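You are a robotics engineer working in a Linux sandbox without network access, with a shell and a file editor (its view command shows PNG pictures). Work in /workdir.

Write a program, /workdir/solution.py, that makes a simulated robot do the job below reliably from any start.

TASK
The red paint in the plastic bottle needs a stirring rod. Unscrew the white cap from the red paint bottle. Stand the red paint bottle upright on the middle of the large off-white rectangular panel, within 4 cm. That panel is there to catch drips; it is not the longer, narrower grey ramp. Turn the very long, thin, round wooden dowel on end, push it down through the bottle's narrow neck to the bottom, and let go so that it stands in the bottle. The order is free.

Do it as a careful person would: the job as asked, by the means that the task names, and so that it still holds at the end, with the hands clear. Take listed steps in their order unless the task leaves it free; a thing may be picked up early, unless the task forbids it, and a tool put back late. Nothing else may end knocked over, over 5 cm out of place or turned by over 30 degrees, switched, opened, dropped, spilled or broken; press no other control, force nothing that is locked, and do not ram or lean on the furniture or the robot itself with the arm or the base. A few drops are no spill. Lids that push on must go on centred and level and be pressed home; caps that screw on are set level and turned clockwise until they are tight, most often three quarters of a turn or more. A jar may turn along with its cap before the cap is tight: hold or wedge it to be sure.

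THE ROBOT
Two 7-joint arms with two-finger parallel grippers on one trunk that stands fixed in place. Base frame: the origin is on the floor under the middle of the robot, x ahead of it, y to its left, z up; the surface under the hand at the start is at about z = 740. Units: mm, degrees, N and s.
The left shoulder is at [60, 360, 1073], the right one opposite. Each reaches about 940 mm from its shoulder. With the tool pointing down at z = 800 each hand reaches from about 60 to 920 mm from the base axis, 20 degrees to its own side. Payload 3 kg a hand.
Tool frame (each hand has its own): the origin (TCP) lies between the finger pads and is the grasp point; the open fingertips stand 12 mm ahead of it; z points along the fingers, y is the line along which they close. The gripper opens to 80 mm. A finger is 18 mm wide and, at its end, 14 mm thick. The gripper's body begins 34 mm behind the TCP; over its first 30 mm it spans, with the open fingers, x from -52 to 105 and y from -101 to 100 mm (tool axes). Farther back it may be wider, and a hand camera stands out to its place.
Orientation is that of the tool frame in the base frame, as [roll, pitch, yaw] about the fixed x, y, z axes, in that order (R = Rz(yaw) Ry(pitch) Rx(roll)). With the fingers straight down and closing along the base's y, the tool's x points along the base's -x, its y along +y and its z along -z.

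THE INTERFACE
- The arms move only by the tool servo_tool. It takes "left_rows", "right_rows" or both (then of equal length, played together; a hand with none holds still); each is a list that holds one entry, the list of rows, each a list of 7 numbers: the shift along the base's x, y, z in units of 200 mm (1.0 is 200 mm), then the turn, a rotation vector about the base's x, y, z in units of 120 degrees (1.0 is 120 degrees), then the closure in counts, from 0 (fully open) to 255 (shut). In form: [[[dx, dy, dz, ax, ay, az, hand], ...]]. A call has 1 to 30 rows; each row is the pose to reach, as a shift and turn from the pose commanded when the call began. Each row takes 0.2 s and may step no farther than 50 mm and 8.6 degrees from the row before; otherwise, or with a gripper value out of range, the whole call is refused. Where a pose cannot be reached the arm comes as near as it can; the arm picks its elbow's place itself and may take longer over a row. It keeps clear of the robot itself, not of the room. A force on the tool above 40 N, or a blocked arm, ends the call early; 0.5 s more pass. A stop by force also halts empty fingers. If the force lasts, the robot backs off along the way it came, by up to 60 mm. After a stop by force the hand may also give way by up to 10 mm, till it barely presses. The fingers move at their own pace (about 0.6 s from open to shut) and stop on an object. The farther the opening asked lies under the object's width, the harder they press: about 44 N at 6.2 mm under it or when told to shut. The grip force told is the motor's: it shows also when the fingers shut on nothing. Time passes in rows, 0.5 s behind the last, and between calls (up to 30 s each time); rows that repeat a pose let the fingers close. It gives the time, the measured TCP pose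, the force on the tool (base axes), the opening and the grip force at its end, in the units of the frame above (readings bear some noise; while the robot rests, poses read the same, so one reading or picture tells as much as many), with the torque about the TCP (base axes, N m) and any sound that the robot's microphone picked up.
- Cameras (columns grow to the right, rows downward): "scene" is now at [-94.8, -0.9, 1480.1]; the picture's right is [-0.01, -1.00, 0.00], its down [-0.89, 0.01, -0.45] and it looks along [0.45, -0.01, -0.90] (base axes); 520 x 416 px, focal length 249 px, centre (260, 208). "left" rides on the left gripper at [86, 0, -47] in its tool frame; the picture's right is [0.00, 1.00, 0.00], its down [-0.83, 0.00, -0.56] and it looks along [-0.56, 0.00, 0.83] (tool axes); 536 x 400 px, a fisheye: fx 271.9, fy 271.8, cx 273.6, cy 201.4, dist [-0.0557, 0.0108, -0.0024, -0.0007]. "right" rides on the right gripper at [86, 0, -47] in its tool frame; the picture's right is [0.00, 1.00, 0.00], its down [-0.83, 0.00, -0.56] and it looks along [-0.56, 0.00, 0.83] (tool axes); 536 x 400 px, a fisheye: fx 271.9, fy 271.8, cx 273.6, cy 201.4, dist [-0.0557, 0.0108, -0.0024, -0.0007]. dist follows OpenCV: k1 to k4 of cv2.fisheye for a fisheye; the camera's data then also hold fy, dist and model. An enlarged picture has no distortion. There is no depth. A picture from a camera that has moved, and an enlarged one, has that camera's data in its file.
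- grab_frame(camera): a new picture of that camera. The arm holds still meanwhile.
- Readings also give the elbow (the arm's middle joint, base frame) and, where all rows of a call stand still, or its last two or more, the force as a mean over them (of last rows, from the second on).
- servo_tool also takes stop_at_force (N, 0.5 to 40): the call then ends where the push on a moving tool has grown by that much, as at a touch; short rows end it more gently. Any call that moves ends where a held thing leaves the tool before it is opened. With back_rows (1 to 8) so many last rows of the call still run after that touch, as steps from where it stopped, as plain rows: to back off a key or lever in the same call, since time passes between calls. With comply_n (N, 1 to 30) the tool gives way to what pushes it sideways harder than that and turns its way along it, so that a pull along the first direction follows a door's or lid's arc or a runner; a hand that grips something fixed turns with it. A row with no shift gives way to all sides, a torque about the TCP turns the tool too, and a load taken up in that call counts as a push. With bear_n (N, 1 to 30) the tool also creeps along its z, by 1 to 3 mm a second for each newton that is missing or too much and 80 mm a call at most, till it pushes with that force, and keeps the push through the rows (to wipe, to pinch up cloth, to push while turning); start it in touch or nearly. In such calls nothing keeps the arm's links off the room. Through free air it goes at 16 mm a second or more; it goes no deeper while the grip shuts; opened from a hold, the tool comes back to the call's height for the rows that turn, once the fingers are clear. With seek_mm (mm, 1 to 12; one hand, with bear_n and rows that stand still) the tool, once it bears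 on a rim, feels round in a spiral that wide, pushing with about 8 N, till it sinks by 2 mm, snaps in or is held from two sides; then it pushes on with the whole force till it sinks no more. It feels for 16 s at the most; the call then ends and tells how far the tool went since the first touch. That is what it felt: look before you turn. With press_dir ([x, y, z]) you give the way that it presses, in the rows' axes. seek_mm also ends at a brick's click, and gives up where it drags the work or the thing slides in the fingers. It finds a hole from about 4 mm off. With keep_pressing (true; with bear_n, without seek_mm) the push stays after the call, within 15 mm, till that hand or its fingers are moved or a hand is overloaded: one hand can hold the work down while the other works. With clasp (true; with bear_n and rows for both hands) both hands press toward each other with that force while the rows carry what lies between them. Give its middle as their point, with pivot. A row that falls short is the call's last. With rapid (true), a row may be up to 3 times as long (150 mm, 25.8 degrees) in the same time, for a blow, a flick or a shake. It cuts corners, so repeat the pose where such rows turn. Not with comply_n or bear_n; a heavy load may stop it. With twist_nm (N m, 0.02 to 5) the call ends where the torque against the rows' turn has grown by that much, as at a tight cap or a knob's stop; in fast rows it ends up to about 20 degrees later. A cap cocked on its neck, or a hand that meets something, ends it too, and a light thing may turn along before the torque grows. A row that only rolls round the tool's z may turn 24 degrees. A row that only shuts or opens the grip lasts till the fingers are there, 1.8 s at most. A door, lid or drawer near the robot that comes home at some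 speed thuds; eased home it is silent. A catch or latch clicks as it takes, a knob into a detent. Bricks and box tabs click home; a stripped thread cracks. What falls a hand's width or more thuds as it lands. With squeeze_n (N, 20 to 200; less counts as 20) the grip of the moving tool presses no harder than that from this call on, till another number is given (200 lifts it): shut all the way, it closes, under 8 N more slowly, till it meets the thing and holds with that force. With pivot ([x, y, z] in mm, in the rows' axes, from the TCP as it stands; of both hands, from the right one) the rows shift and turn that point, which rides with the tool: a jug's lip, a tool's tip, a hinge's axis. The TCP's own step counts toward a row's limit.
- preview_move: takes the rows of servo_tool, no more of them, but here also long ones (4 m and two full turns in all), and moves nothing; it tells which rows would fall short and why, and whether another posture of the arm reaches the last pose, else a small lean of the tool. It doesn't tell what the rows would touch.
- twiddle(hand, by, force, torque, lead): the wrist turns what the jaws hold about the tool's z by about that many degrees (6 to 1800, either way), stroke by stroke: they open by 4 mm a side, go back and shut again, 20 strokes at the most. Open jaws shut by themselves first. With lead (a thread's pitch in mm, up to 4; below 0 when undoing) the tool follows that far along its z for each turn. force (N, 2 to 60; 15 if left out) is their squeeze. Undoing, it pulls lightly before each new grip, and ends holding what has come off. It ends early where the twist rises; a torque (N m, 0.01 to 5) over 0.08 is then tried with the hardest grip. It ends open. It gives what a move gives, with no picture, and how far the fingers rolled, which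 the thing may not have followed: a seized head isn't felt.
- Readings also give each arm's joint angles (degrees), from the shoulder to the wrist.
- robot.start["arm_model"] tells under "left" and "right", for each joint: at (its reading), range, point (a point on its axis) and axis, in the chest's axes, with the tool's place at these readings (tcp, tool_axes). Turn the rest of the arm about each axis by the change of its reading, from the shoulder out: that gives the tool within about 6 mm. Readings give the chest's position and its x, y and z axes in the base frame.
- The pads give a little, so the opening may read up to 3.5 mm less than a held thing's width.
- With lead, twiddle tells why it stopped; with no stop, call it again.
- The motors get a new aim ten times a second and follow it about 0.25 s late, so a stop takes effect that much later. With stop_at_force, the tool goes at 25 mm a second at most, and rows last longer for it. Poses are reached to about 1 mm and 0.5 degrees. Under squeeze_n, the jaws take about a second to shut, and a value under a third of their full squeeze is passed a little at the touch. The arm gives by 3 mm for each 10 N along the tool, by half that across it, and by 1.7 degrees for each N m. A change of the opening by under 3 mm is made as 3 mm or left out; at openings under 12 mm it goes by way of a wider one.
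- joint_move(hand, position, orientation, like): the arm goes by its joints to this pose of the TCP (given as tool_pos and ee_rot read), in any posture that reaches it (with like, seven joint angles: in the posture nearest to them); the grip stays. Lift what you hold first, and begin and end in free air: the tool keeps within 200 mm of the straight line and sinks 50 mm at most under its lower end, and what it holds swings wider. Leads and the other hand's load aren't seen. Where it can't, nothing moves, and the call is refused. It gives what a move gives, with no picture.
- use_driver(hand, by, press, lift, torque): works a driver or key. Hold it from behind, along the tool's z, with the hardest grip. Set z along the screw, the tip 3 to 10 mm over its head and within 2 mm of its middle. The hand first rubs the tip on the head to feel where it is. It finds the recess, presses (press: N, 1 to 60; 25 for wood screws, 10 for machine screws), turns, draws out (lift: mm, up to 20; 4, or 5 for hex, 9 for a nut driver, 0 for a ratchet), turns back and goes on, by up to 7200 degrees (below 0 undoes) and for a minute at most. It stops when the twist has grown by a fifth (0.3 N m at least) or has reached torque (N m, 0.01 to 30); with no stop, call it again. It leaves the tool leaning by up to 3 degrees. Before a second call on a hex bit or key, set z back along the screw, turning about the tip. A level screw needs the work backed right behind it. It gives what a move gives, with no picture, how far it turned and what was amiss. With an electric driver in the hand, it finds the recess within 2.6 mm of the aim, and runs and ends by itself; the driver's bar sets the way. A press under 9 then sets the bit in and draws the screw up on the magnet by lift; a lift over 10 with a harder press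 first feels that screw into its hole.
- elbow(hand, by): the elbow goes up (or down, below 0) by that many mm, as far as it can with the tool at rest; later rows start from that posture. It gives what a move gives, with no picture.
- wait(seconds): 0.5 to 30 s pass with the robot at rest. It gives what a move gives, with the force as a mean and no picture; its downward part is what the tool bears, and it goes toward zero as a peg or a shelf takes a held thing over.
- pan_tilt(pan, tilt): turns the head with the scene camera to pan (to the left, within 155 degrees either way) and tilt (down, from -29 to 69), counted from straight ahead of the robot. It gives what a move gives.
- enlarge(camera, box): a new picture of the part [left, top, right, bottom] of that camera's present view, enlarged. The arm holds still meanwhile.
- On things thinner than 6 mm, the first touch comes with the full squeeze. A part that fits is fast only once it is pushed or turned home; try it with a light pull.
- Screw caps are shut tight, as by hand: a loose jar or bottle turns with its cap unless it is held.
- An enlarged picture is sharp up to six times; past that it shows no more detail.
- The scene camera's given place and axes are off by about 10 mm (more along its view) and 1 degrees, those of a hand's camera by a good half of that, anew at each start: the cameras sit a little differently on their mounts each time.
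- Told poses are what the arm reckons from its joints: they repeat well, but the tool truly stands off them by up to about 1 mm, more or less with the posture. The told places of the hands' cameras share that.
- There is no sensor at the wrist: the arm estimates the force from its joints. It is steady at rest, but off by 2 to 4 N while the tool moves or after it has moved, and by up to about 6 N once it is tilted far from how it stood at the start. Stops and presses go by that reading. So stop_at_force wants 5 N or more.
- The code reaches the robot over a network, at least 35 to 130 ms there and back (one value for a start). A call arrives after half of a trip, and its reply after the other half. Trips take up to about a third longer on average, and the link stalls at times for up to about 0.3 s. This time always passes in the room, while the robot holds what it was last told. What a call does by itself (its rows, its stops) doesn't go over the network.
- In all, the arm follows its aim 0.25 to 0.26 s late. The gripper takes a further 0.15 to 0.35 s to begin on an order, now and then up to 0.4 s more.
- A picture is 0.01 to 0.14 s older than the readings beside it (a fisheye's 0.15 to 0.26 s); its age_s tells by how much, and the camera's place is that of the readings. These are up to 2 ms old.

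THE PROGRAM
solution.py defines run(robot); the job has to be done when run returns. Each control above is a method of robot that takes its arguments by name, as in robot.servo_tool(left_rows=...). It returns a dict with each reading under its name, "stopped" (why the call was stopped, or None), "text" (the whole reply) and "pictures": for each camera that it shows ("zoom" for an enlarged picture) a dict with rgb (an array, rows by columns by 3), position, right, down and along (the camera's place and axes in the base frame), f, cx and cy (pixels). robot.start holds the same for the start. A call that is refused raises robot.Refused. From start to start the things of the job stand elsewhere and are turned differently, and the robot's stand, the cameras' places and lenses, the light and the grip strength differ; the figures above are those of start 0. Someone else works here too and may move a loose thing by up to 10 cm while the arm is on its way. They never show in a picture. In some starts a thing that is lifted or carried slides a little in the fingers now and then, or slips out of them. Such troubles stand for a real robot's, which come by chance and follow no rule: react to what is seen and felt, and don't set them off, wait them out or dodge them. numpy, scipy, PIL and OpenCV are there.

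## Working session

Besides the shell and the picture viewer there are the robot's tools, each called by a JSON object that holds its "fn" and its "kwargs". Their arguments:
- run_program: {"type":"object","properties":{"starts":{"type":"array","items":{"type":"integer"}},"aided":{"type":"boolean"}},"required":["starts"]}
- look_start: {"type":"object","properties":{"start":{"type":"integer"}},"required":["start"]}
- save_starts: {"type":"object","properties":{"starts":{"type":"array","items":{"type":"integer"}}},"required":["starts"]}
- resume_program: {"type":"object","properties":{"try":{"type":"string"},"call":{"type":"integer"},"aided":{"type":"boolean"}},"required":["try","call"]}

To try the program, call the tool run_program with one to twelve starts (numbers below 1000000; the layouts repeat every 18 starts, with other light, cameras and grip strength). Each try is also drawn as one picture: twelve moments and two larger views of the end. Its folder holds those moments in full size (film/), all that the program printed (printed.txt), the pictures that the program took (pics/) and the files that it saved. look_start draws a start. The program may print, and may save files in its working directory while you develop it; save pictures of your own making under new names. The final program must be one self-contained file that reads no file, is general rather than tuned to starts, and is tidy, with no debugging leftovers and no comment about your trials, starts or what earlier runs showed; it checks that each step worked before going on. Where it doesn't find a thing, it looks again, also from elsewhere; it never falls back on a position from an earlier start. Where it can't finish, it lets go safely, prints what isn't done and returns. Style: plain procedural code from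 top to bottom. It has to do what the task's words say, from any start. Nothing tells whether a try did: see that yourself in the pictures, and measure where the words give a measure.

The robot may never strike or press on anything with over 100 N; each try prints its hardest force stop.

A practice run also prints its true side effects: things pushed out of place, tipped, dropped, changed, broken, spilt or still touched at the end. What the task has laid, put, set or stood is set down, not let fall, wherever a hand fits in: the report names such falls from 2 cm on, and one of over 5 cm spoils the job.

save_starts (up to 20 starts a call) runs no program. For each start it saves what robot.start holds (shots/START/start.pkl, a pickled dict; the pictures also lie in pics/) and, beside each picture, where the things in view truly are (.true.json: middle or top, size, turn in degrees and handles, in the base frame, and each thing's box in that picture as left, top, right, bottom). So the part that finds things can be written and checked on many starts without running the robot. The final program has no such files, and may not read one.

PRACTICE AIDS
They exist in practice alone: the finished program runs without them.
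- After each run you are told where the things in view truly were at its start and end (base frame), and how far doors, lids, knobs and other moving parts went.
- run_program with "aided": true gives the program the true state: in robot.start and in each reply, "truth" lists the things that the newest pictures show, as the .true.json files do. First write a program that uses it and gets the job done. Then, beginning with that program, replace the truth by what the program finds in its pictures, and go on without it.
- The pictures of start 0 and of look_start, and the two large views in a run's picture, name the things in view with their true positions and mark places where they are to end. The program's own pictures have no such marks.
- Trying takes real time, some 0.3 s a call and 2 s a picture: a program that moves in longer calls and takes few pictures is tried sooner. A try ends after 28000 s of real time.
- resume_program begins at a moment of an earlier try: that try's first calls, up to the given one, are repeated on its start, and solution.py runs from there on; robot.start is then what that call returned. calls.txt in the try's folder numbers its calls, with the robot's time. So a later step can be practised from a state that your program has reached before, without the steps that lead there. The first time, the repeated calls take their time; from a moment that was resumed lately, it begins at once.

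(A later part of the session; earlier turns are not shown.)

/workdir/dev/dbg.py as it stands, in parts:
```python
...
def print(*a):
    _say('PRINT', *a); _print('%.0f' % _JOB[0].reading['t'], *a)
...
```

```bash
cd /workdir; sed -n 1,420p solution.py
```

```text
"""Open the red paint bottle, stand the dowel in it and put it on the off-white panel.

The right hand brings the closed bottle to a clear spot that both arms reach. There the left hand
holds its body from the side while the right unscrews the cap, sets it down, and pushes the dowel
in. The left hand then carries the bottle to the panel.

Units are mm and degrees, in the base frame. A hand's attitude is a heading and a dip: dip 90 has the
fingers straight down with the camera toward the heading, dip 0 has them level with the camera on top.
"""
from types import SimpleNamespace

import cv2
import numpy as np
from scipy.spatial.transform import Rotation

BENCH = 740.0
PANEL_LENGTH, PANEL_WIDTH, PANEL_THICKNESS = 160.0, 100.0, 8.0
DOWEL_LENGTH, DOWEL_RADIUS = 281.0, 2.5
BODY_RADIUS, CAP_RADIUS = 32.0, 15.0
SHOULDER, CAP_RIM, MOUTH, CAP_TOP = 88.0, 108.0, 133.0, 136.0   # heights above the bottle's base

# The bottle from the base up, as cones: (height, radius, height, radius, look).
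OTHER, RED, WHITE = 0, 1, 2
OPEN_BOTTLE = [(0, 32, 9, 32, RED), (9, 32, 75, 32, OTHER), (75, 32, 84, 32, RED), (84, 32, 103, 13, RED),
               (103, 15, 105.5, 15, OTHER), (105.5, 12, MOUTH, 12, RED)]
CLOSED_BOTTLE = OPEN_BOTTLE[:4] + [(103, 15, CAP_TOP, 15, WHITE)]

# The part of the bench that is searched, and the part where both arms reach well: x from, x to, y from, y to.
AREA = (200.0, 920.0, -640.0, 860.0)
SHARED = (390.0, 580.0, -90.0, 160.0)
MAP_STEP = 2.0
UP = np.array([0.0, 0.0, 1.0])

# Places from which each hand looks down on the bench, and the headings from which it looks at the cap.
VIEW_HEIGHT = 1165.0
VIEWS = {"left": [(390, 400), (470, 200), (450, 620), (320, 300)],
         "right": [(390, -150), (470, -40), (470, -300), (320, -220)]}
PARKED = {"left": (390, 600), "right": (390, -330)}
CAP_HEADINGS = {"left": (215, 170, 125), "right": (145, 190, 235)}
RIGHT_SHOULDER, RIGHT_REACH = (60.0, -360.0), 750.0

# Heights of the grasp point above the bottle's base. A level hand passes under the one that twists the cap at
# LOW_GRIP, and clears the panel at BODY_GRIP.
HOVER, TWIST_GRIP, CAP_GRIP, BODY_GRIP, LOW_GRIP = 175.0, 129.0, 121.0, 62.0, 58.0
CARRY_HEIGHT = BENCH + PANEL_THICKNESS + 8
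FINGERTIP = 12.0

# The room that a step needs, as discs: (map, toward the hand's heading, to its left, radius).
BOTTLE_ROOM = [("specks", 0, 0, 40), ("specks", 0, -45, 30), ("specks", -55, 0, 38), ("tall", -65, 0, 108),
               ("tall", -170, 0, 70)]
CAP_ROOM = [("specks", 0, 0, 38), ("things", 0, 35, 22), ("things", 0, -35, 22), ("tall", 0, 0, 55),
            ("tall", 90, 0, 35)]
PICK_ROOM = [("things", 0, 25, 16), ("things", 0, -25, 16), ("tall", 0, 78, 32), ("tall", 0, -78, 32),
             ("tall", 85, 0, 30), ("tall", -25, 0, 36)]

# The hand with its wrist, as boxes in the tool's axes: (x from, x to, y from, y to, z from, z to).
HAND_BOXES = [(-14, 14, -58, 58, -36, 14), (-26, 26, -106, 106, -105, -30), (-56, 110, -34, 34, -110, -34),
              (-56, 75, -60, 60, -200, -100)]


class Setback(Exception):
    """A step did not come out as it should."""


def expect(condition, trouble):
    if not condition:
        raise Setback(trouble)


# ---------------------------------------------------------------- pictures

def point(xy, z):
    return np.array([xy[0], xy[1], z], float)


def toward(heading):
    return np.array([np.cos(np.radians(heading)), np.sin(np.radians(heading))])


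def heading_of(way):
    return np.degrees(np.arctan2(way[1], way[0])) % 360


def distance(a, b):
    """Distance over the bench, heights aside."""
    return float(np.hypot(a[0] - b[0], a[1] - b[1]))


def ramp(value, low, high):
    return np.clip((value - low) / (high - low), 0, 1)


def project(pic, points):
    """Pixel (column, row) of points of the base frame."""
    axes = np.array([pic["right"], pic["down"], pic["along"]])
    x, y, z = np.moveaxis((np.asarray(points, float) - pic["position"]) @ axes.T, -1, 0)
    if pic.get("model") == "fisheye":
        off_axis = np.hypot(x, y) + 1e-9
        angle = np.arctan2(off_axis, z)
        capped = np.minimum(angle, 1.3)
        scale = angle * np.polyval([*pic["dist"][::-1], 1], capped ** 2) / off_axis
    else:
        scale = 1 / np.maximum(z, 1.0)
    return np.stack([pic["cx"] + pic["f"] * scale * x, pic["cy"] + pic.get("fy", pic["f"]) * scale * y], -1)


def sample(pic, layer, points):
    """Values of a layer of the picture at a 2-D array of points; 0 where they are out of view."""
    return cv2.remap(layer, project(pic, points).astype(np.float32), None, cv2.INTER_LINEAR)


def grid(z, step):
    """The searched area as an array of points at height z; rows go with x, columns with y."""
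    x, y = np.meshgrid(np.arange(AREA[0], AREA[1], step), np.arange(AREA[2], AREA[3], step), indexing="ij")
    return np.dstack([x, y, np.full_like(x, z)])


def add_colours(pic):
    """Adds layers from 0 to 1 that tell how much each pixel looks like each material."""
    rgb = cv2.GaussianBlur(pic["rgb"].astype(np.float32), (0, 0), 0.7)
    r, g, b = np.moveaxis(rgb, -1, 0)
    value = rgb.mean(2)
    rows, columns = np.indices(value.shape)
    seen = np.ones(value.shape, bool)
    if pic.get("model") == "fisheye":
        # The rim of the lens and the hand's own fingers show nothing of the bench.
        seen = (np.hypot(columns - pic["cx"], rows - pic["cy"]) < 0.94 * pic["f"]) & (rows < 258)
    dull = seen & (r < 1.5 * b + 4) & (b < 1.2 * r + 4) & (value < 75)
    bench = float(np.median(value[dull])) if dull.sum() > 500 else 30.0
    pic["smooth"] = rgb
    pic["seen"] = seen.astype(np.float32)
    pic["red"] = ramp((r - 1.6 * g) / (r + 25), 0.1, 0.35) * ramp((b - g) / (r + 25), -0.01, 0.05)
    pic["white"] = ramp(rgb.min(2) / bench, 2.2, 3.2) * ramp(rgb.min(2) / (rgb.max(2) + 1), 0.6, 0.72)
    pic["wood"] = ramp(g / bench, 1.5, 2.3) * ramp((g - b) / (g + 10), 0.1, 0.18) * ramp(g / (r + 1), 0.66, 0.74)
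    grey = (r < 1.6 * b + 3) & (rgb.max(2) < 1.25 * r + 4)
    pic["bare"] = (grey & (0.38 * bench < value) & (value < 2.3 * bench)).astype(np.float32)
    return pic


def fill_hull(image, pixels, value):
    hull = cv2.convexHull(np.round(np.clip(pixels, -2000, 2000) * 16).astype(np.int32))
    cv2.fillConvexPoly(image, hull, value, cv2.LINE_8, 4)


def climb(score, start, steps, halvings):
    """Pattern search for the highest score; steps holds the directions to try, at full size."""
    best, top = np.array(start, float), score(np.array(start, float))
    for size in 0.5 ** np.arange(halvings + 1):
        for _ in range(25):
            before = top
            for step in steps:
                for trial in (best + size * step, best - size * step):
                    value = score(trial)
                    if value > top:
                        best, top = trial, value
                        break
            if top == before:
                break
    return best, top


# ---------------------------------------------------------------- finding the bottle

def draw_bottle(pic, base, shape, margin=0.0):
    """The upright bottle as the camera would see it: an image of RED, WHITE, and OTHER elsewhere.

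    With a margin the whole outline is filled."""
    circle = np.c_[toward(np.arange(0, 360, 10)).T, np.zeros(36)]
    image = np.zeros(pic["red"].shape, np.uint8)
    for low, low_radius, high, high_radius, look in shape:
        rims = np.r_[circle * (low_radius + margin) + low * UP, circle * (high_radius + margin) + high * UP]
        fill_hull(image, project(pic, base + rims), 1 if margin else look)
    return image


def fit_bottle(pic, base, shape, height=False):
    """Moves the bottle's drawing onto the picture. Returns its base and a match up to 1."""
    evidence = {RED: 2 * pic["red"] - 1, WHITE: 2 * pic["white"] - 1}

    def score(guess):
        image = draw_bottle(pic, guess, shape)
        return sum(cv2.sumElems(cv2.bitwise_and(layer, layer, mask=cv2.compare(image, look, cv2.CMP_EQ)))[0]
                   for look, layer in evidence.items())

    steps = list(4 * np.eye(3)[:2])
    if height:
        sight = base + SHOULDER * UP - pic["position"]
        steps += [4 * UP, 6 * sight / np.linalg.norm(sight)]
    best, top = climb(score, base, steps, 4)
    return best, top / max(np.count_nonzero(draw_bottle(pic, best, shape)), 150)


def find_bottle(pic, shape, near=None):
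    """The base of the standing bottle, anywhere on the bench or near a former base; None if it does not show."""
    step = 3.0
    base_height = BENCH if near is None else near[2]
    points = grid(base_height + SHOULDER, step)
    red = (sample(pic, pic["red"], points) > 0.5).astype(np.uint8)
    red = cv2.morphologyEx(red, cv2.MORPH_OPEN, np.ones((3, 3), np.uint8))
    count, labels, stats, _ = cv2.connectedComponentsWithStats(red)
    best, top = None, 0.5 if near is None else 0.3
    for blob in range(1, count):
        if 800 < stats[blob, cv2.CC_STAT_AREA] * step ** 2 < 9000:
            guess = point(points[labels == blob].mean(0), base_height)
            if near is None or distance(guess, near) < 160:
                base, match = fit_bottle(pic, guess, shape)
                if match > top:
                    best, top = base, match
    return best


# ---------------------------------------------------------------- finding the panel

def beyond_panel(x, y, heading):
    """How far points lie outside a panel with its middle at the origin; below 0 inside."""
    c, s = toward(heading)
    return np.maximum(abs(c * x + s * y) - PANEL_LENGTH / 2, abs(c * y - s * x) - PANEL_WIDTH / 2)


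def find_panel(pic, hidden, least):
    """The panel's middle and heading, or None.

    hidden marks pixels where something may cover it; least is the share of it that has to show."""
    step = 4.0
    known = pic["seen"] * (hidden == 0)
    points = grid(BENCH + PANEL_THICKNESS / 2, step)
    evidence = sample(pic, (2 * pic["white"] - 1) * known, points)
    known = sample(pic, known, points)
    x, y = np.mgrid[-27:28, -27:28] * step
    best, top = None, least
    for heading in range(0, 180, 4):
        out = beyond_panel(x, y, heading)
        inside, around = ramp(-out, 0, step), ramp(out, 0, step) * (out < 14)
        template = (inside / inside.sum() - around / around.sum()).astype(np.float32) / 2
        score = cv2.filter2D(evidence, -1, template, borderType=cv2.BORDER_CONSTANT)
        cell = np.unravel_index(score.argmax(), score.shape)
        possible = cv2.filter2D(known, -1, abs(template), borderType=cv2.BORDER_CONSTANT)[cell]
        if score[cell] > max(top, 0.75 * possible):
            best, top = (points[cell][:2], heading), score[cell]
    return best


def find_whole_panel(pic):
    return find_panel(pic, pic["red"] > 0.5, 0.7)


# ---------------------------------------------------------------- finding the dowel

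def wooden_lines(pic, shortest):
    """Thin straight pieces of wood lying on the bench, each as its two ends."""
    step = 1.5
    points = grid(BENCH + DOWEL_RADIUS, step)
    rgb = sample(pic, pic["smooth"], points).astype(np.uint8)
    stands_out = cv2.absdiff(rgb, cv2.medianBlur(rgb, 15)).max(2) > 18
    mask = stands_out & (sample(pic, pic["wood"], points) > 0.4)
    found = cv2.HoughLinesP(mask.astype(np.uint8), 1, np.pi / 360, int(0.4 * shortest / step),
                            minLineLength=0.5 * shortest / step, maxLineGap=8)
    cloud = points[mask][:, :2]
    lines = []
    for column_a, row_a, column_b, row_b in [] if found is None else found.reshape(-1, 4):
        a, b = points[row_a, column_a, :2], points[row_b, column_b, :2]
        for _ in range(4):
            middle, along = (a + b) / 2, (b - a) / np.linalg.norm(b - a)
            near = cloud[abs((cloud - middle) @ [-along[1], along[0]]) < 5]
            near = near[np.argsort((near - middle) @ along)]
            reach = (near - middle) @ along
            piece = np.r_[0, np.cumsum(np.diff(reach) > 14)]
            near = near[piece == piece[abs(reach).argmin()]]
            middle = near.mean(0)
            along = np.linalg.svd(near - middle, full_matrices=False)[2][0]
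            reach = (near - middle) @ along
            a, b = middle + reach.min() * along, middle + reach.max() * along
            if distance(a, b) < 0.5 * shortest:
                break
        if distance(a, b) >= shortest and 2 < len(near) * step ** 2 / distance(a, b) < 9.5:
            lines.append((a, b))
    return lines


def find_dowel(pic):
    """The two ends of the lying dowel, the one farther right first; None unless all of it shows."""
    lines = [sorted(line, key=lambda end: end[1]) for line in wooden_lines(pic, DOWEL_LENGTH - 22)
             if distance(*line) < DOWEL_LENGTH + 22]
    return min(lines, key=lambda line: abs(distance(*line) - DOWEL_LENGTH), default=None)


def find_hanging_dowel(pic, other, ahead):
    """Heading and slope from the level left camera to the dowel's lowest visible point, or None.

    It is looked for around the heading ahead; other is the same view with the dowel elsewhere."""
    slope, heading = np.mgrid[0.3:-0.8:-0.004, ahead - 22:ahead + 22:0.2]
    points = pic["position"] + np.dstack([*toward(heading), slope])
    bright = other["smooth"] > np.percentile(other["smooth"], 70)
    gain = np.median(pic["smooth"][bright] / other["smooth"][bright])
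    now, before = sample(pic, pic["smooth"], points), gain * sample(pic, other["smooth"], points)
    r, g, b = np.moveaxis(now, -1, 0)
    mask = (abs(now - before) > 8 + 0.2 * before).any(2) & (g > 1.15 * b) & (g > 0.5 * r)
    mask = cv2.morphologyEx(mask.astype(np.uint8), cv2.MORPH_OPEN, np.ones((5, 5), np.uint8))
    mask = cv2.morphologyEx(mask, cv2.MORPH_CLOSE, np.ones((15, 1), np.uint8))
    _, labels, stats, _ = cv2.connectedComponentsWithStats(mask)
    for blob in 1 + np.argsort(-stats[1:, cv2.CC_STAT_HEIGHT]):
        rows, columns = np.nonzero(labels == blob)
        widths = np.bincount(rows)[rows]
        width = np.sort(widths)[len(widths) // 2]
        hangs_from_above = now[max(rows[0] - 12, 0), columns[0]].max() < 15
        if hangs_from_above and rows[-1] - rows[0] > 12 and 5 < width < 60:
            clean = abs(widths - width) < 0.15 * width + 1
            line = np.polyfit(rows[clean], heading[0, columns[clean]], 1)
            return np.polyval(line, rows[-1]), slope[rows[-1], 0]
    return None


# ---------------------------------------------------------------- free room on the bench

def cell(places):
    """Row and column of the bench's map."""
    first, last = np.reshape(AREA, (2, 2)).T
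    return ((np.clip(places, first, last - MAP_STEP) - first) / MAP_STEP).round().astype(int)


def map_bench(views, dowel, low_things):
    """Distances from each cell of the searched area to the nearest speck, thing and possibly tall thing.

    views pairs pictures with a mask of pixels to leave out. low_things lists discs (middle, radius).
    The dowel and what lies beyond the bench's near edge count as specks only."""
    points = grid(BENCH, MAP_STEP)
    taken, known = np.zeros((2, *points.shape[:2]), bool)
    for pic, left_out in views:
        taken |= sample(pic, pic["seen"] * (1 - pic["bare"]) * (left_out == 0), points) > 0.5
        known |= sample(pic, pic["seen"], points) > 0.5
    edge = np.argmax((known & ~taken).sum(1) > 0.6 * known.sum(1))
    taken |= ~known
    _, labels, stats, _ = cv2.connectedComponentsWithStats(taken.astype(np.uint8))
    specks = taken & (stats[labels, cv2.CC_STAT_AREA] * MAP_STEP ** 2 > 30)
    things = cv2.morphologyEx(taken.astype(np.uint8), cv2.MORPH_OPEN, np.ones((6, 6), np.uint8))
    things[:edge + 5] = 0
    ends = [tuple(cell(end)[::-1].tolist()) for end in dowel]
    things = cv2.line(things, *ends, 0, int(44 / MAP_STEP)) > 0
    tall = things.copy()
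    for middle, radius in low_things:
        tall &= np.linalg.norm(points[..., :2] - middle[:2], axis=2) > radius
    return {name: MAP_STEP * cv2.distanceTransform((~mask).astype(np.uint8), cv2.DIST_L2, 5)
            for name, mask in (("specks", specks), ("things", things), ("tall", tall))}


def spare_room(maps, places, heading, needs):
    """By how much a hand with this heading stays clear at each place; below 0 where it does not fit."""
    spare = np.inf
    for name, ahead, aside, radius in needs:
        rows, columns = cell(places + ahead * toward(heading) + aside * toward(heading + 90)).T
        spare = np.minimum(spare, maps[name][rows, columns] - radius)
    return spare


def choose_place(maps, bounds, wish, needs):
    """The place within bounds that has room to spare and lies nearest to the wish."""
    places = np.mgrid[bounds[0]:bounds[1]:5, bounds[2]:bounds[3]:5].reshape(2, -1).T
    spare = spare_room(maps, places, 270, needs)
    best = np.argmax(np.minimum(spare, 18) - 0.12 * np.linalg.norm(places - wish, axis=1))
    expect(spare[best] > -15, "there is no clear place on the bench")
    return places[best]


# ---------------------------------------------------------------- moving and looking

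def attitude(heading, dip):
    (c, s), (level, down) = toward(heading), toward(dip)
    x, z = np.array([c * down, s * down, level]), np.array([c * level, s * level, -down])
    return Rotation.from_matrix(np.c_[x, np.cross(z, x), z])


def position(job, hand):
    return np.array(job.reading[hand + "_tool_pos"], float)


def orientation(job, hand):
    return Rotation.from_euler("xyz", job.reading[hand + "_ee_rot"], degrees=True)


def gap(job, hand):
    return job.reading[hand + "_finger_gap"]


def start_job(robot):
    """Everything the program keeps track of. For each arm that is the pose it was last told to take."""
    job = SimpleNamespace(robot=robot, reading=robot.start, arms={}, bottle=None, panel=None, dowel=None,
                          dowel_home=None, maps=None, spot=None, cap=None, empty_neck=None)
    for hand in ("left", "right"):
        job.arms[hand] = SimpleNamespace(
            position=position(job, hand), orientation=orientation(job, hand), closure=0,
            heading=heading_of(orientation(job, hand).apply([1, 0, 0])), dip=90.0,
            camera_error=None,   # how far off the hand's camera places things, in the tool's axes
            rest=None,           # while it holds something: its height with that thing on the bench
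            way_back=[])         # while it holds the dowel: the poses that lead back to where that lay
    return job


def move(job, hand, target, heading=None, dip=None, speed=45.0, guard=None):
    """Moves a hand along a straight line, at up to speed mm a row.

    With a guard (N) the move may end at a touch, and tells whether it did; any other stop is a setback."""
    arm = job.arms[hand]
    start = np.r_[arm.position, arm.heading, arm.dip]
    change = np.r_[target, arm.heading if heading is None else heading, arm.dip if dip is None else dip] - start
    if abs(change).max() < 0.3:
        return False
    steps = max(np.linalg.norm(change[:3]) / speed, np.linalg.norm(change[3:]) / 7.5, 1.0)
    steps *= 1 if guard else np.pi / 2
    calls = int(np.ceil(steps / 30))
    shares = np.linspace(0, 1, int(np.ceil(steps / calls)) + 1)
    shares = shares if guard else (1 - np.cos(np.pi * shares)) / 2
    options = {"stop_at_force": guard} if guard else {}
    for call in range(calls):
        poses = start + np.outer(call + shares, change / calls)
        turns = Rotation.concatenate([attitude(*pose[3:]) for pose in poses])
        rows = np.c_[(poses[:, :3] - arm.position) / 200,
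                     (turns * arm.orientation.inv()).as_rotvec(degrees=True) / 120]
        rows = [row + [arm.closure] for row in rows[1:].tolist()]
        job.reading = job.robot.servo_tool(**{hand + "_rows": [rows]}, **options)
        arm.position, arm.orientation, (arm.heading, arm.dip) = poses[-1, :3], turns[-1], poses[-1, 3:]
```

```bash
cd /workdir; sed -n 420,740p solution.py
```

```text
        arm.position, arm.orientation, (arm.heading, arm.dip) = poses[-1, :3], turns[-1], poses[-1, 3:]
        stopped = job.reading["stopped"]
        misses = np.degrees((turns * orientation(job, hand).inv()).magnitude())
        if stopped or np.linalg.norm(position(job, hand) - arm.position) > 10 or misses[-1] > 5:
            arm.position, arm.orientation = position(job, hand), orientation(job, hand)
            arm.heading, arm.dip = poses[misses.argmin(), 3:]
            expect(stopped, f"the {hand} hand does not reach its place")
            expect("left the tool" not in stopped, f"the {hand} hand lost what it held")
            expect(guard, f"the {hand} hand met something")
            return True
    return False


def grip(job, hand, opening):
    """Takes the fingers to this opening. A stop by force halts them, and then they are told again."""
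    arm = job.arms[hand]
    closure = int(round(255 * (1 - min(opening, 80) / 80)))
    if closure == arm.closure:
        return
    arm.closure = closure
    for _ in range(3):
        job.reading = job.robot.servo_tool(**{hand + "_rows": [[[0, 0, 0, 0, 0, 0, closure]]]})
        if not job.reading["stopped"]:
            return
        arm.position, arm.orientation = position(job, hand), orientation(job, hand)


def holds(job, hand):
    """Whether something keeps the fingers from closing as far as they were told to."""
    return gap(job, hand) > 80 * (1 - job.arms[hand].closure / 255) + 1.5


def grasp(job, hand, radius, rest, what):
    """Shuts the hand on a round thing, which rests on the bench with the hand at the height rest.

    The fingers are told to close only as far as their full force needs, lest they shoot it out past their tips."""
    width = 2 * radius
    grip(job, hand, max(width - 12, 0))
    expect(holds(job, hand) and width - 4 < gap(job, hand) < width + 2.5, f"the hand missed the {what}")
    job.arms[hand].rest = rest


def release(job, hand):
    """Loosens the grip first, so that the thing settles between the fingers, then opens."""
    width = gap(job, hand)
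    grip(job, hand, width + 5)
    grip(job, hand, width + 24)
    job.arms[hand].rest, job.arms[hand].way_back = None, []


def touch_down(job, hand, expected):
    """Lowers the hand till two stops in a row agree. Returns its height above the expected one."""
    xy = job.arms[hand].position[:2]
    for above, speed in ((8, 3.0), (2.5, 1.0)):
        if position(job, hand)[2] > expected + above + 1:
            move(job, hand, point(xy, expected + above), speed=speed, guard=6)
    last = np.inf
    for _ in range(8):
        touched = move(job, hand, point(xy, expected - 14), speed=0.5, guard=5)
        height = position(job, hand)[2]
        if not touched or last - height < 1:
            break
        last = height
    return height - expected


def withdraw(job, hand):
    """Takes the open hand back the way its fingers point, and up."""
    arm = job.arms[hand]
    if arm.dip > 45:
        move(job, hand, point(arm.position, max(arm.position[2], BENCH + HOVER)), speed=30)
    elif arm.position[2] < 1080:
        back = point(-toward(arm.heading), 0)
        move(job, hand, arm.position + 55 * back + 10 * UP, speed=20)
        move(job, hand, point(arm.position + 30 * back, 1090), dip=40)


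def let_go(job, hand):
    """Sets down whatever the hand holds, opens it and takes it clear."""
    arm = job.arms[hand]
    while arm.way_back and holds(job, hand):
        move(job, hand, *arm.way_back.pop(), speed=30)
    if arm.rest is not None and holds(job, hand):
        touch_down(job, hand, arm.rest)
    if arm.closure > 0:
        release(job, hand)
    withdraw(job, hand)


def look(job, hand):
    """A new picture of a hand's camera, with the camera's known error taken out."""
    pic = dict(job.robot.grab_frame(camera=hand)["pictures"][hand])
    error = job.arms[hand].camera_error
    pic["position"] = np.array(pic["position"]) - (0 if error is None else orientation(job, hand).apply(error))
    return add_colours(pic)


def go_high(job, hand, place):
    """Takes the hand high above this place, fingers down."""
    arm = job.arms[hand]
    if arm.position[2] < 1040:
        move(job, hand, point(arm.position, 1060))
    move(job, hand, point(place, VIEW_HEIGHT), 180, 90)


def search(job, hands, finder, what, first=None):
    """Looks down from one place after another till finder finds something. Returns that and the picture."""
    for hand in hands:
        for place in ([] if first is None else [first]) + VIEWS[hand]:
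            go_high(job, hand, place)
            pic = look(job, hand)
            found = finder(pic)
            if found is not None:
                return found, pic
        go_high(job, hand, PARKED[hand])
    raise Setback(f"the {what} is not to be seen")


def look_from_head(job, target, reach):
    """An enlarged picture of the head's camera that shows reach mm around the target."""
    camera = job.robot.start["pictures"]["scene"]
    sight = target - camera["position"]
    job.robot.pan_tilt(pan=float(np.degrees(np.arctan2(sight[1], sight[0]))),
                       tilt=float(np.degrees(np.arctan2(-sight[2], np.hypot(*sight[:2])))))
    half = camera["f"] * reach / np.linalg.norm(sight)
    box = [camera["cx"] - 1.25 * half, camera["cy"] - half, camera["cx"] + 1.25 * half, camera["cy"] + half]
    reply = job.robot.enlarge(camera="scene", box=[int(round(edge)) for edge in box])
    return add_colours(dict(reply["pictures"]["zoom"]))


def draw_arm(job, hand, pic, image):
    """Marks in image the pixels that this hand and its forearm may cover."""
    def corners(box):
        return np.array(np.meshgrid(box[:2], box[2:4], box[4:])).reshape(3, -1).T

    for box in HAND_BOXES:
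        fill_hull(image, project(pic, position(job, hand) + orientation(job, hand).apply(corners(box))), 1)
    wrist = position(job, hand) + orientation(job, hand).apply([30, 0, -230])
    around = corners((-85, 85) * 3)
    fill_hull(image, project(pic, np.r_[wrist + around, job.reading[hand + "_elbow"] + around]), 1)
    return image


# ---------------------------------------------------------------- the bench

def find_closed_bottle(pic):
    return find_bottle(pic, CLOSED_BOTTLE)


def off_panel(job, place):
    """How far this place lies outside the panel; below 0 on it."""
    middle, heading = job.panel
    return beyond_panel(*(place[:2] - middle), heading)


def floor_at(job, place):
    """The height that a thing stands on at this place."""
    return BENCH + PANEL_THICKNESS * (off_panel(job, place) < 0)


def survey(job):
    """Finds the three things and chooses the spot where the bottle is to be opened."""
    views, bottles = [], []
    for hand in ("left", "right"):
        go_high(job, hand, VIEWS[hand][0])
        pic = look(job, hand)
        base = find_closed_bottle(pic)
        bottles += [] if base is None else [(distance(base, pic["position"]), base)]
        views.append((pic, 0 if base is None else draw_bottle(pic, base, CLOSED_BOTTLE, margin=7)))
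    (left, _), (right, _) = views
    job.panel = (find_whole_panel(left) or find_whole_panel(right)
                 or search(job, ("left", "right"), find_whole_panel, "panel")[0])
    job.dowel = job.dowel_home = find_dowel(right) or search(job, ("right", "left"), find_dowel, "dowel")[0]
    job.bottle = (min(bottles, key=lambda seen: seen[0])[1] if bottles
                  else search(job, ("right", "left"), find_closed_bottle, "bottle")[0])
    job.maps = map_bench(views, job.dowel, [(job.panel[0], 120)])
    job.spot = choose_place(job.maps, SHARED, (480, 40), BOTTLE_ROOM)


# ---------------------------------------------------------------- moving the bottle

def measure_camera(job, hand, base):
    """Sees the bottle from three headings, which parts the camera's error from the bottle's place."""
    arm = job.arms[hand]
    blocks, places = [], []
    for heading in CAP_HEADINGS[hand]:
        move(job, hand, base + HOVER * UP, heading)
        seen, match = fit_bottle(look(job, hand), base, CLOSED_BOTTLE, height=True)
        expect(match > 0.55, "the bottle is no longer under the hand")
        blocks.append(np.c_[np.eye(3)[:, :2], orientation(job, hand).as_matrix()])
        places.append(seen - base[2] * UP)
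    blocks, places = np.vstack(blocks), np.concatenate(places)
    solution = np.linalg.lstsq(blocks, places, rcond=None)[0]
    misfit = (blocks @ solution - places).reshape(3, 3)
    expect(abs(misfit[:, :2]).max() < 2 and abs(solution[2:]).max() < 25, "the bottle moved while it was measured")
    arm.camera_error = solution[2:]
    return point(solution, base[2])


def see_bottle(job, hand, shape, within):
    """Updates the place of the standing bottle from close by; it has to be about where it was."""
    base, match = fit_bottle(look(job, hand), job.bottle, shape)
    moved = distance(base, job.bottle)
    if match > 0.5:
        job.bottle = base
    expect(match > 0.5 and moved < within, "the bottle is not where it was")


def hover_over_cap(job, hand):
    """Brings the open hand over the cap from above, and measures where the bottle stands."""
    arm = job.arms[hand]
    grip(job, hand, 80)
    heading = CAP_HEADINGS[hand][0 if arm.camera_error is None else -1]
    move(job, hand, point(arm.position, max(arm.position[2], 1000)))
    move(job, hand, point(job.bottle, 1000), heading, 90)
    base = find_closed_bottle(look(job, hand))
    if base is None:
        job.bottle = search(job, (hand,), find_closed_bottle, "bottle")[0]
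        raise Setback("the bottle has been moved")
    job.bottle = point(base, floor_at(job, base))
    if arm.camera_error is None:
        job.bottle = measure_camera(job, hand, job.bottle)
    else:
        move(job, hand, job.bottle + HOVER * UP)
        see_bottle(job, hand, CLOSED_BOTTLE, 15)


def set_down(job, hand):
    """Lowers the held bottle till it stands, and lets go of it."""
    floor = floor_at(job, job.bottle)
    above = touch_down(job, hand, job.arms[hand].rest - BENCH + floor)
    job.bottle = point(job.bottle, floor)
    expect(abs(above) < 5, "the bottle does not stand where it should")
    release(job, hand)


def carry(job, hand, shape, target):
    """Takes the held bottle slowly and low to above the target, watching it in the fingers after each stride.

    The strides are short where it could catch on the panel's edge. Where it has slid and there is level ground
    under it, it is set down and gripped anew."""
    arm = job.arms[hand]
    height, radius, what = (CAP_GRIP, CAP_RADIUS, "cap") if arm.dip > 45 else (BODY_GRIP, BODY_RADIUS, "bottle")
    edge_from, edge_to = -15, BODY_RADIUS + 12
    for _ in range(70):
        way, outside = target[:2] - job.bottle[:2], off_panel(job, job.bottle)
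        if np.linalg.norm(way) < 4:
            return
        over_edge = edge_from < outside < edge_to and job.bottle[2] > BENCH + 3
        if arm.position[2] - job.bottle[2] > height + 7 and not over_edge:
            set_down(job, hand)
            see_bottle(job, hand, shape, 15)
            move(job, hand, job.bottle + height * UP, speed=8)
            grasp(job, hand, radius, BENCH + height, what)
            continue
        stride = 60 if outside < edge_from else np.clip(outside - edge_to, 12, 60)
        way *= 0 if job.bottle[2] < CARRY_HEIGHT - 6 else min(1, stride / np.linalg.norm(way))
        hold = job.bottle - arm.position
        job.bottle = point(job.bottle[:2] + way, CARRY_HEIGHT)
        move(job, hand, job.bottle - hold, speed=7)
        base, match = fit_bottle(look(job, hand), job.bottle, shape, height=True)
        expect(match > 0.45 and holds(job, hand), "the bottle slipped out of the fingers")
        job.bottle, arm.rest = base, BENCH + arm.position[2] - base[2]
    raise Setback("the bottle keeps sliding in the fingers")


def bring_bottle(job):
    """Carries the bottle by its cap to the spot, with the right hand if that reaches it.

    Ends with the right hand open over the cap."""
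    hand, other = ("right", "left") if distance(job.bottle, RIGHT_SHOULDER) < RIGHT_REACH else ("left", "right")
    go_high(job, other, PARKED[other])
    hover_over_cap(job, hand)
    if distance(job.bottle, job.spot) > 12:
        move(job, hand, job.bottle + HOVER * UP)
        move(job, hand, job.bottle + CAP_GRIP * UP, speed=14)
        see_bottle(job, hand, CLOSED_BOTTLE, 4)
        grasp(job, hand, CAP_RADIUS, BENCH + CAP_GRIP, "cap")
        carry(job, hand, CLOSED_BOTTLE, job.spot)
        set_down(job, hand)
        grip(job, hand, 80)
        withdraw(job, hand)
    if hand == "left":
        go_high(job, hand, PARKED[hand])
        hover_over_cap(job, "right")
    else:
        see_bottle(job, hand, CLOSED_BOTTLE, 15)
    expect(distance(job.bottle, job.spot) < 20, "the bottle is not at the spot")


def take_by_body(job, eye, shape, height):
    """The left hand comes in level from the left and shuts on the bottle; eye is the hand that watches."""
    grip(job, "left", 80)
    move(job, "left", point(job.bottle + (0, 200, 0), 1080), 270, 55)
    move(job, "left", job.bottle + (0, 130, 160), 270, 0)
    move(job, "left", job.bottle + (0, 70, height + 12), speed=30)
    see_bottle(job, eye, shape, 12)
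    move(job, "left", job.bottle + (0, 50, height + 10), speed=15)
    move(job, "left", job.bottle + (0, 0, height + 10), speed=12)
    move(job, "left", job.bottle + height * UP, speed=8)
    grasp(job, "left", BODY_RADIUS, BENCH + height, "bottle")
    see_bottle(job, eye, shape, 5)


def hold_bottle(job):
    bring_bottle(job)
    take_by_body(job, "right", CLOSED_BOTTLE, LOW_GRIP)


# ---------------------------------------------------------------- the cap

def neck_shows(job):
    """Whether the left camera sees the bare neck. The bottle's known place then tells that camera's error."""
    arm = job.arms["left"]
    base, match = fit_bottle(look(job, "left"), job.bottle, OPEN_BOTTLE, height=True)
    shows = match > 0.72 and np.linalg.norm(base - job.bottle) < 24
    if shows:
        known = 0 if arm.camera_error is None else arm.camera_error
        arm.camera_error = known + orientation(job, "left").inv().apply(base - job.bottle)
    return shows
```

```bash
cd /workdir; sed -n 740,1030p solution.py
```

```text
def unscrew_cap(job):
    """Turns the cap anticlockwise stroke by stroke, till it follows a light pull, and lifts it off."""
    move(job, "right", job.bottle + HOVER * UP, 235, 90)
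    grip(job, "right", 60)
    place = job.bottle + TWIST_GRIP * UP
    for _ in range(14):
        move(job, "right", place, 235, speed=12)
        grasp(job, "right", CAP_RADIUS, None, "cap")
        place = place + 0.8 * UP
        move(job, "right", place, 305)
        before = position(job, "right")[2]
        move(job, "right", place + 5 * UP, speed=3)
        if position(job, "right")[2] - before > 3.4:
            move(job, "right", place + 38 * UP, speed=8)
            expect(holds(job, "right"), "the cap slipped out of the fingers")
            return
        move(job, "right", place)
        grip(job, "right", 42)
    raise Setback("the cap does not come off")


def put_cap_down(job):
    x, y = job.bottle[:2]
    job.cap = choose_place(job.maps, (x - 120, x + 120, y - 200, y - 104), (x - 20, y - 110), CAP_ROOM)
    rest = BENCH + TWIST_GRIP - CAP_RIM
    move(job, "right", point(job.cap, job.arms["right"].position[2]), 270, speed=30)
    job.arms["right"].rest = rest
    move(job, "right", point(job.cap, rest + 22), speed=30)
    touch_down(job, "right", rest)
    release(job, "right")
    withdraw(job, "right")


def remove_cap(job):
    if not neck_shows(job):
        unscrew_cap(job)
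        put_cap_down(job)
        expect(neck_shows(job), "the cap is still on the bottle")


# ---------------------------------------------------------------- the dowel

def choose_dowel_grip(job, pic, ends, offsets):
    """Place, heading and offset from the dowel's middle of a grip with room for the hand.

    The hand heads for one of the given ends, which becomes the top."""
    low_things = [(job.panel[0], 120)] + ([] if job.cap is None else [(job.cap, 45)])
    maps = map_bench([(pic, 0)], job.dowel, low_things)
    choices = []
    for end in ends:
        heading = 100 + (heading_of(end - np.mean(job.dowel, 0)) - 100) % 360
        if heading < 400:
            places = end - np.outer(DOWEL_LENGTH / 2 - offsets, toward(heading))
            spare = spare_room(maps, places, heading, PICK_ROOM)
            scores = np.minimum(spare, 10) - 0.2 * abs(offsets - 50) - 0.02 * heading
            best = scores.argmax()
            choices.append((scores[best], places[best], heading, offsets[best]))
    score, *choice = max(choices, key=lambda choice: choice[0])
    expect(score > -55, "there is no room for the hand at the dowel")
    return choice


def see_dowel(job, place, heading, offset, within):
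    """Place and heading of the grip by a close look at the dowel; it must not have moved.

    The place along it counts from its nearer end, and stays as it is where that end is out of view."""
    pic = look(job, "right")
    reach = DOWEL_LENGTH / 2 - offset
    end = place + reach * toward(heading)
    ends = [pair for a, b in wooden_lines(pic, 60) for pair in ((a, b), (b, a))
            if (a - b) @ toward(heading) > 0.97 * distance(a, b)]
    expect(ends, "the dowel is not where it was")
    near, far = min(ends, key=lambda pair: distance(pair[0], end))
    heading += (heading_of(near - far) - heading + 180) % 360 - 180
    along = toward(heading)
    if project(pic, point(near + 5 * along, BENCH))[1] < 0:
        near = near + max((end - near) @ along, 0) * along
    seen = near - reach * along
    expect(distance(seen, place) < within, "the dowel is not where it was")
    return seen, heading


def pinch_dowel(job, place, heading, offset):
    """Pinches the dowel with the fingertips on the bench, and lifts it a little."""
    arm = job.arms["right"]
    rest = BENCH + FINGERTIP
    grip(job, "right", 30)
    move(job, "right", point(place, 1020), heading)
    move(job, "right", point(place, 880))
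    place, heading = see_dowel(job, place, heading, offset, 25)
    move(job, "right", point(place, rest + 14), heading, speed=25)
    place, heading = see_dowel(job, place, heading, offset, 8)
    move(job, "right", point(place, rest + 9), heading, speed=10)
    expect(abs(touch_down(job, "right", rest)) < 3, "the fingers do not reach the bench")
    see_dowel(job, place, heading, offset, 7)
    grasp(job, "right", DOWEL_RADIUS, rest, "dowel")
    move(job, "right", point(place, rest + 28), speed=8)
    go_on_with_dowel(job, point(place, 930), arm.heading, 90)


def look_for_dowel(job):
    grip(job, "right", 80)
    job.dowel, pic = search(job, ("right",), find_dowel, "dowel", np.mean(job.dowel, 0) - (40, 0))
    return pic


def pick_dowel(job):
    """Takes the dowel a little off its middle. Returns the length below the grip.

    If it has come to lean on the bottle or the left hand, it is first taken by its lower end and laid back."""
    pic = look_for_dowel(job)
    x, y = (np.linspace(*job.dowel, 30) - job.bottle[:2]).T
    if np.any((abs(x) < 110) & (y > -BODY_RADIUS)):
        pinch_dowel(job, *choose_dowel_grip(job, pic, job.dowel[:1], np.array([115.0, 120.0])))
        job.dowel = right_end, left_end = job.dowel_home
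        heading = heading_of(right_end - left_end)
        move(job, "right", point(right_end - 25 * toward(heading), 930), heading, speed=30)
        job.arms["right"].way_back = [(point(job.arms["right"].position, BENCH + 50), heading, 90)]
        let_go(job, "right")
        pic = look_for_dowel(job)
    place, heading, offset = choose_dowel_grip(job, pic, job.dowel, np.arange(20.0, 105.0, 5.0))
    pinch_dowel(job, place, heading, offset)
    return DOWEL_LENGTH / 2 + offset


def go_on_with_dowel(job, target, heading, dip, speed=30):
    """Moves the hand with the dowel, and notes the way back."""
    arm = job.arms["right"]
    arm.way_back.append((arm.position, arm.heading, arm.dip))
    move(job, "right", target, heading, dip, speed=speed)
    expect(holds(job, "right"), "the dowel slipped out of the fingers")


def measure_tip(job, tip):
    """Hangs the dowel left and right of the neck, in the left camera's view.

    tip is where its lower end should be, from the hand; returns where it is."""
    eye, home = look(job, "left")["position"], job.arms["right"].position
    headings = heading_of(job.bottle - eye) + np.array([-31, 31])
    pics, hands = [], []
    for heading in headings:
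        station = point(eye[:2] + 125 * toward(heading), job.bottle[2] + MOUTH - 18)
        move(job, "right", station - tip, speed=25)
        pics.append(look(job, "left"))
        hands.append(position(job, "right"))
        move(job, "right", home, speed=25)
    job.empty_neck = pics[-1]
    sights = [find_hanging_dowel(*view) for view in zip(pics, pics[::-1], headings)]
    expect(all(sights), "the dowel's lower end is not to be seen")
    (a, b), ((heading_a, slope_a), (heading_b, slope_b)) = eye - np.array(hands), sights
    reach_a, reach_b = np.linalg.solve(np.c_[toward(heading_a), -toward(heading_b)], (b - a)[:2])
    return point(a[:2] + reach_a * toward(heading_a), min(a[2] + reach_a * slope_a, b[2] + reach_b * slope_b))


def insert_dowel(job):
    """Turns the dowel on end, pushes it down to the bottle's bottom and lets go."""
    arm = job.arms["right"]
    length = pick_dowel(job)
    pinch = np.array([0, FINGERTIP - DOWEL_RADIUS, 0])
    tip = pinch - length * UP
    mouth = job.bottle + MOUTH * UP
    beside = mouth + (0, -105, 20)
    go_on_with_dowel(job, point(beside, 980), 90, 75)
    go_on_with_dowel(job, beside - tip, 90, 0)

    tip = measure_tip(job, tip)
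    dip = np.degrees(np.arctan2(tip[1] - pinch[1], -tip[2]))
    expect(abs(dip) < 25 and abs(tip[0]) < 15 and tip[2] < -150, "the dowel has shifted in the fingers")
    tip = (attitude(90, dip) * attitude(90, 0).inv()).apply(tip)
    go_on_with_dowel(job, beside - tip, 90, dip)
    go_on_with_dowel(job, mouth + 20 * UP - tip, 90, dip, speed=20)
    arm.way_back.append((arm.position, 90, dip))
    above = touch_down(job, "right", job.bottle[2] + 3.5 - tip[2])
    expect(-12 < above < 50 and holds(job, "right"), "the dowel did not reach the bottle's bottom")
    release(job, "right")
    withdraw(job, "right")


def dowel_stands(job):
    """Whether the left camera sees the dowel rise out of the neck."""
    if job.empty_neck is None:
        return False
    pic = look(job, "left")
    eye = pic["position"]
    sight = find_hanging_dowel(pic, job.empty_neck, heading_of(job.bottle - eye))
    if sight is None:
        return False
    low = eye + distance(eye, job.bottle) * point(toward(sight[0]), sight[1])
    return distance(low, job.bottle) < 12 and abs(low[2] - job.bottle[2] - MOUTH) < 8


def stand_dowel(job):
    if not dowel_stands(job):
        insert_dowel(job)
        expect(dowel_stands(job), "the dowel does not stand in the bottle")


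# ---------------------------------------------------------------- the panel

def see_panel_from_head(job):
    """The panel under or near the carried bottle, whose known place tells the head camera's error."""
    pic = look_from_head(job, point(job.bottle, BENCH + 30), 210)
    seen = find_bottle(pic, OPEN_BOTTLE, job.bottle)
    if seen is None:
        return None
    pic["position"] = pic["position"] + job.bottle - seen
    hidden = draw_arm(job, "left", pic, draw_bottle(pic, job.bottle, OPEN_BOTTLE, margin=5))
    return find_panel(pic, hidden, 0.25)


def see_from_above(job):
    """Finds the panel and the open bottle anew, with the left hand high above them."""
    def find_both(pic):
        base = find_bottle(pic, OPEN_BOTTLE, point(job.bottle, floor_at(job, job.bottle)))
        if base is None:
            return None
        panel = find_panel(pic, draw_bottle(pic, base, OPEN_BOTTLE, margin=5), 0.5)
        return panel and (base, panel)

    above = (job.bottle[:2] + job.panel[0]) / 2 - (60, 0)
    (base, job.panel), _ = search(job, ("left",), find_both, "upright bottle with the panel", above)
    job.bottle = point(base, floor_at(job, base))


def place_bottle(job):
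    """Stands the bottle on the panel's middle, and checks that from above."""
    if job.arms["left"].rest is None:
        see_from_above(job)
        take_by_body(job, "left", OPEN_BOTTLE, BODY_GRIP)
    for _ in range(3):
        carry(job, "left", OPEN_BOTTLE, job.panel[0])
        seen = see_panel_from_head(job)
        if seen is None or not 20 < distance(seen[0], job.panel[0]) < 140:
            break
        job.panel = seen
    set_down(job, "left")
    withdraw(job, "left")
    see_from_above(job)
    expect(distance(job.bottle, job.panel[0]) < 25, "the bottle is not on the panel's middle")


# ---------------------------------------------------------------- the job

# What is to be done, how, which hands let go before another attempt, how many attempts there are,
# and whether the later steps need it.
STEPS = [("finding the things", survey, (), 2, True),
         ("taking hold of the bottle", hold_bottle, ("left", "right"), 6, True),
         ("taking off the cap", remove_cap, ("right",), 3, True),
         ("standing the dowel in the bottle", stand_dowel, ("right",), 6, False),
         ("standing the bottle on the panel", place_bottle, ("left",), 5, True)]


def free_hands(job, hands):
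    for hand in hands:
        for _ in range(3):
            try:
                let_go(job, hand)
                break
            except (Setback, job.robot.Refused):
                continue


def attempt(job, step, hands, attempts):
    """Does a step, starting it afresh after a setback. Tells whether it worked in the end."""
    for _ in range(attempts):
        try:
            step(job)
            return True
        except (Setback, job.robot.Refused) as setback:
            print(f"Setback: {setback}.")
            free_hands(job, hands)
    return False


def run(robot):
    job = start_job(robot)
    undone = [name for name, *_ in STEPS]
    for name, step, hands, attempts, needed in STEPS:
        if attempt(job, step, hands, attempts):
            undone.remove(name)
        elif needed:
            free_hands(job, ("right", "left"))
            break
    if undone:
        print(f"Not done: {', '.join(undone)}.")
    else:
        print("The open bottle stands on the panel with the dowel in it.")
```

```bash
cd /workdir; python3 - <<'E'
import ast,re
src=open('solution.py').read()
t=ast.parse(src)
names=[]
for n in t.body:
    if isinstance(n,(ast.FunctionDef,ast.ClassDef)): names.append(n.name)
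    elif isinstance(n,ast.Assign):
        for x in ast.walk(n.targets[0]):
            if isinstance(x,ast.Name): names.append(x.id)
for n in names:
    if len(re.findall(r'\b'+n+r'\b',src))<2: print('unused',n)
for f in ast.walk(t):
    if isinstance(f,ast.FunctionDef):
        st={x.id for x in ast.walk(f) if isinstance(x,ast.Name) and isinstance(x.ctx,ast.Store)}|{a.arg for a in f.args.args}
        ld={x.id for x in ast.walk(f) if isinstance(x,ast.Name) and isinstance(x.ctx,ast.Load)}
        u=st-ld-{'_'}
        if u: print(f.name,u)
print(re.findall(r'open\(|truth|pickle|trial|start \d',src))
E
cmp solution.py dev/clean.py && echo same; md5sum solution.py
```

```text
unused run
['trial', 'trial', 'trial']
same
0e756ada264eb2b1ac6a3be3f6b33597  solution.py
```

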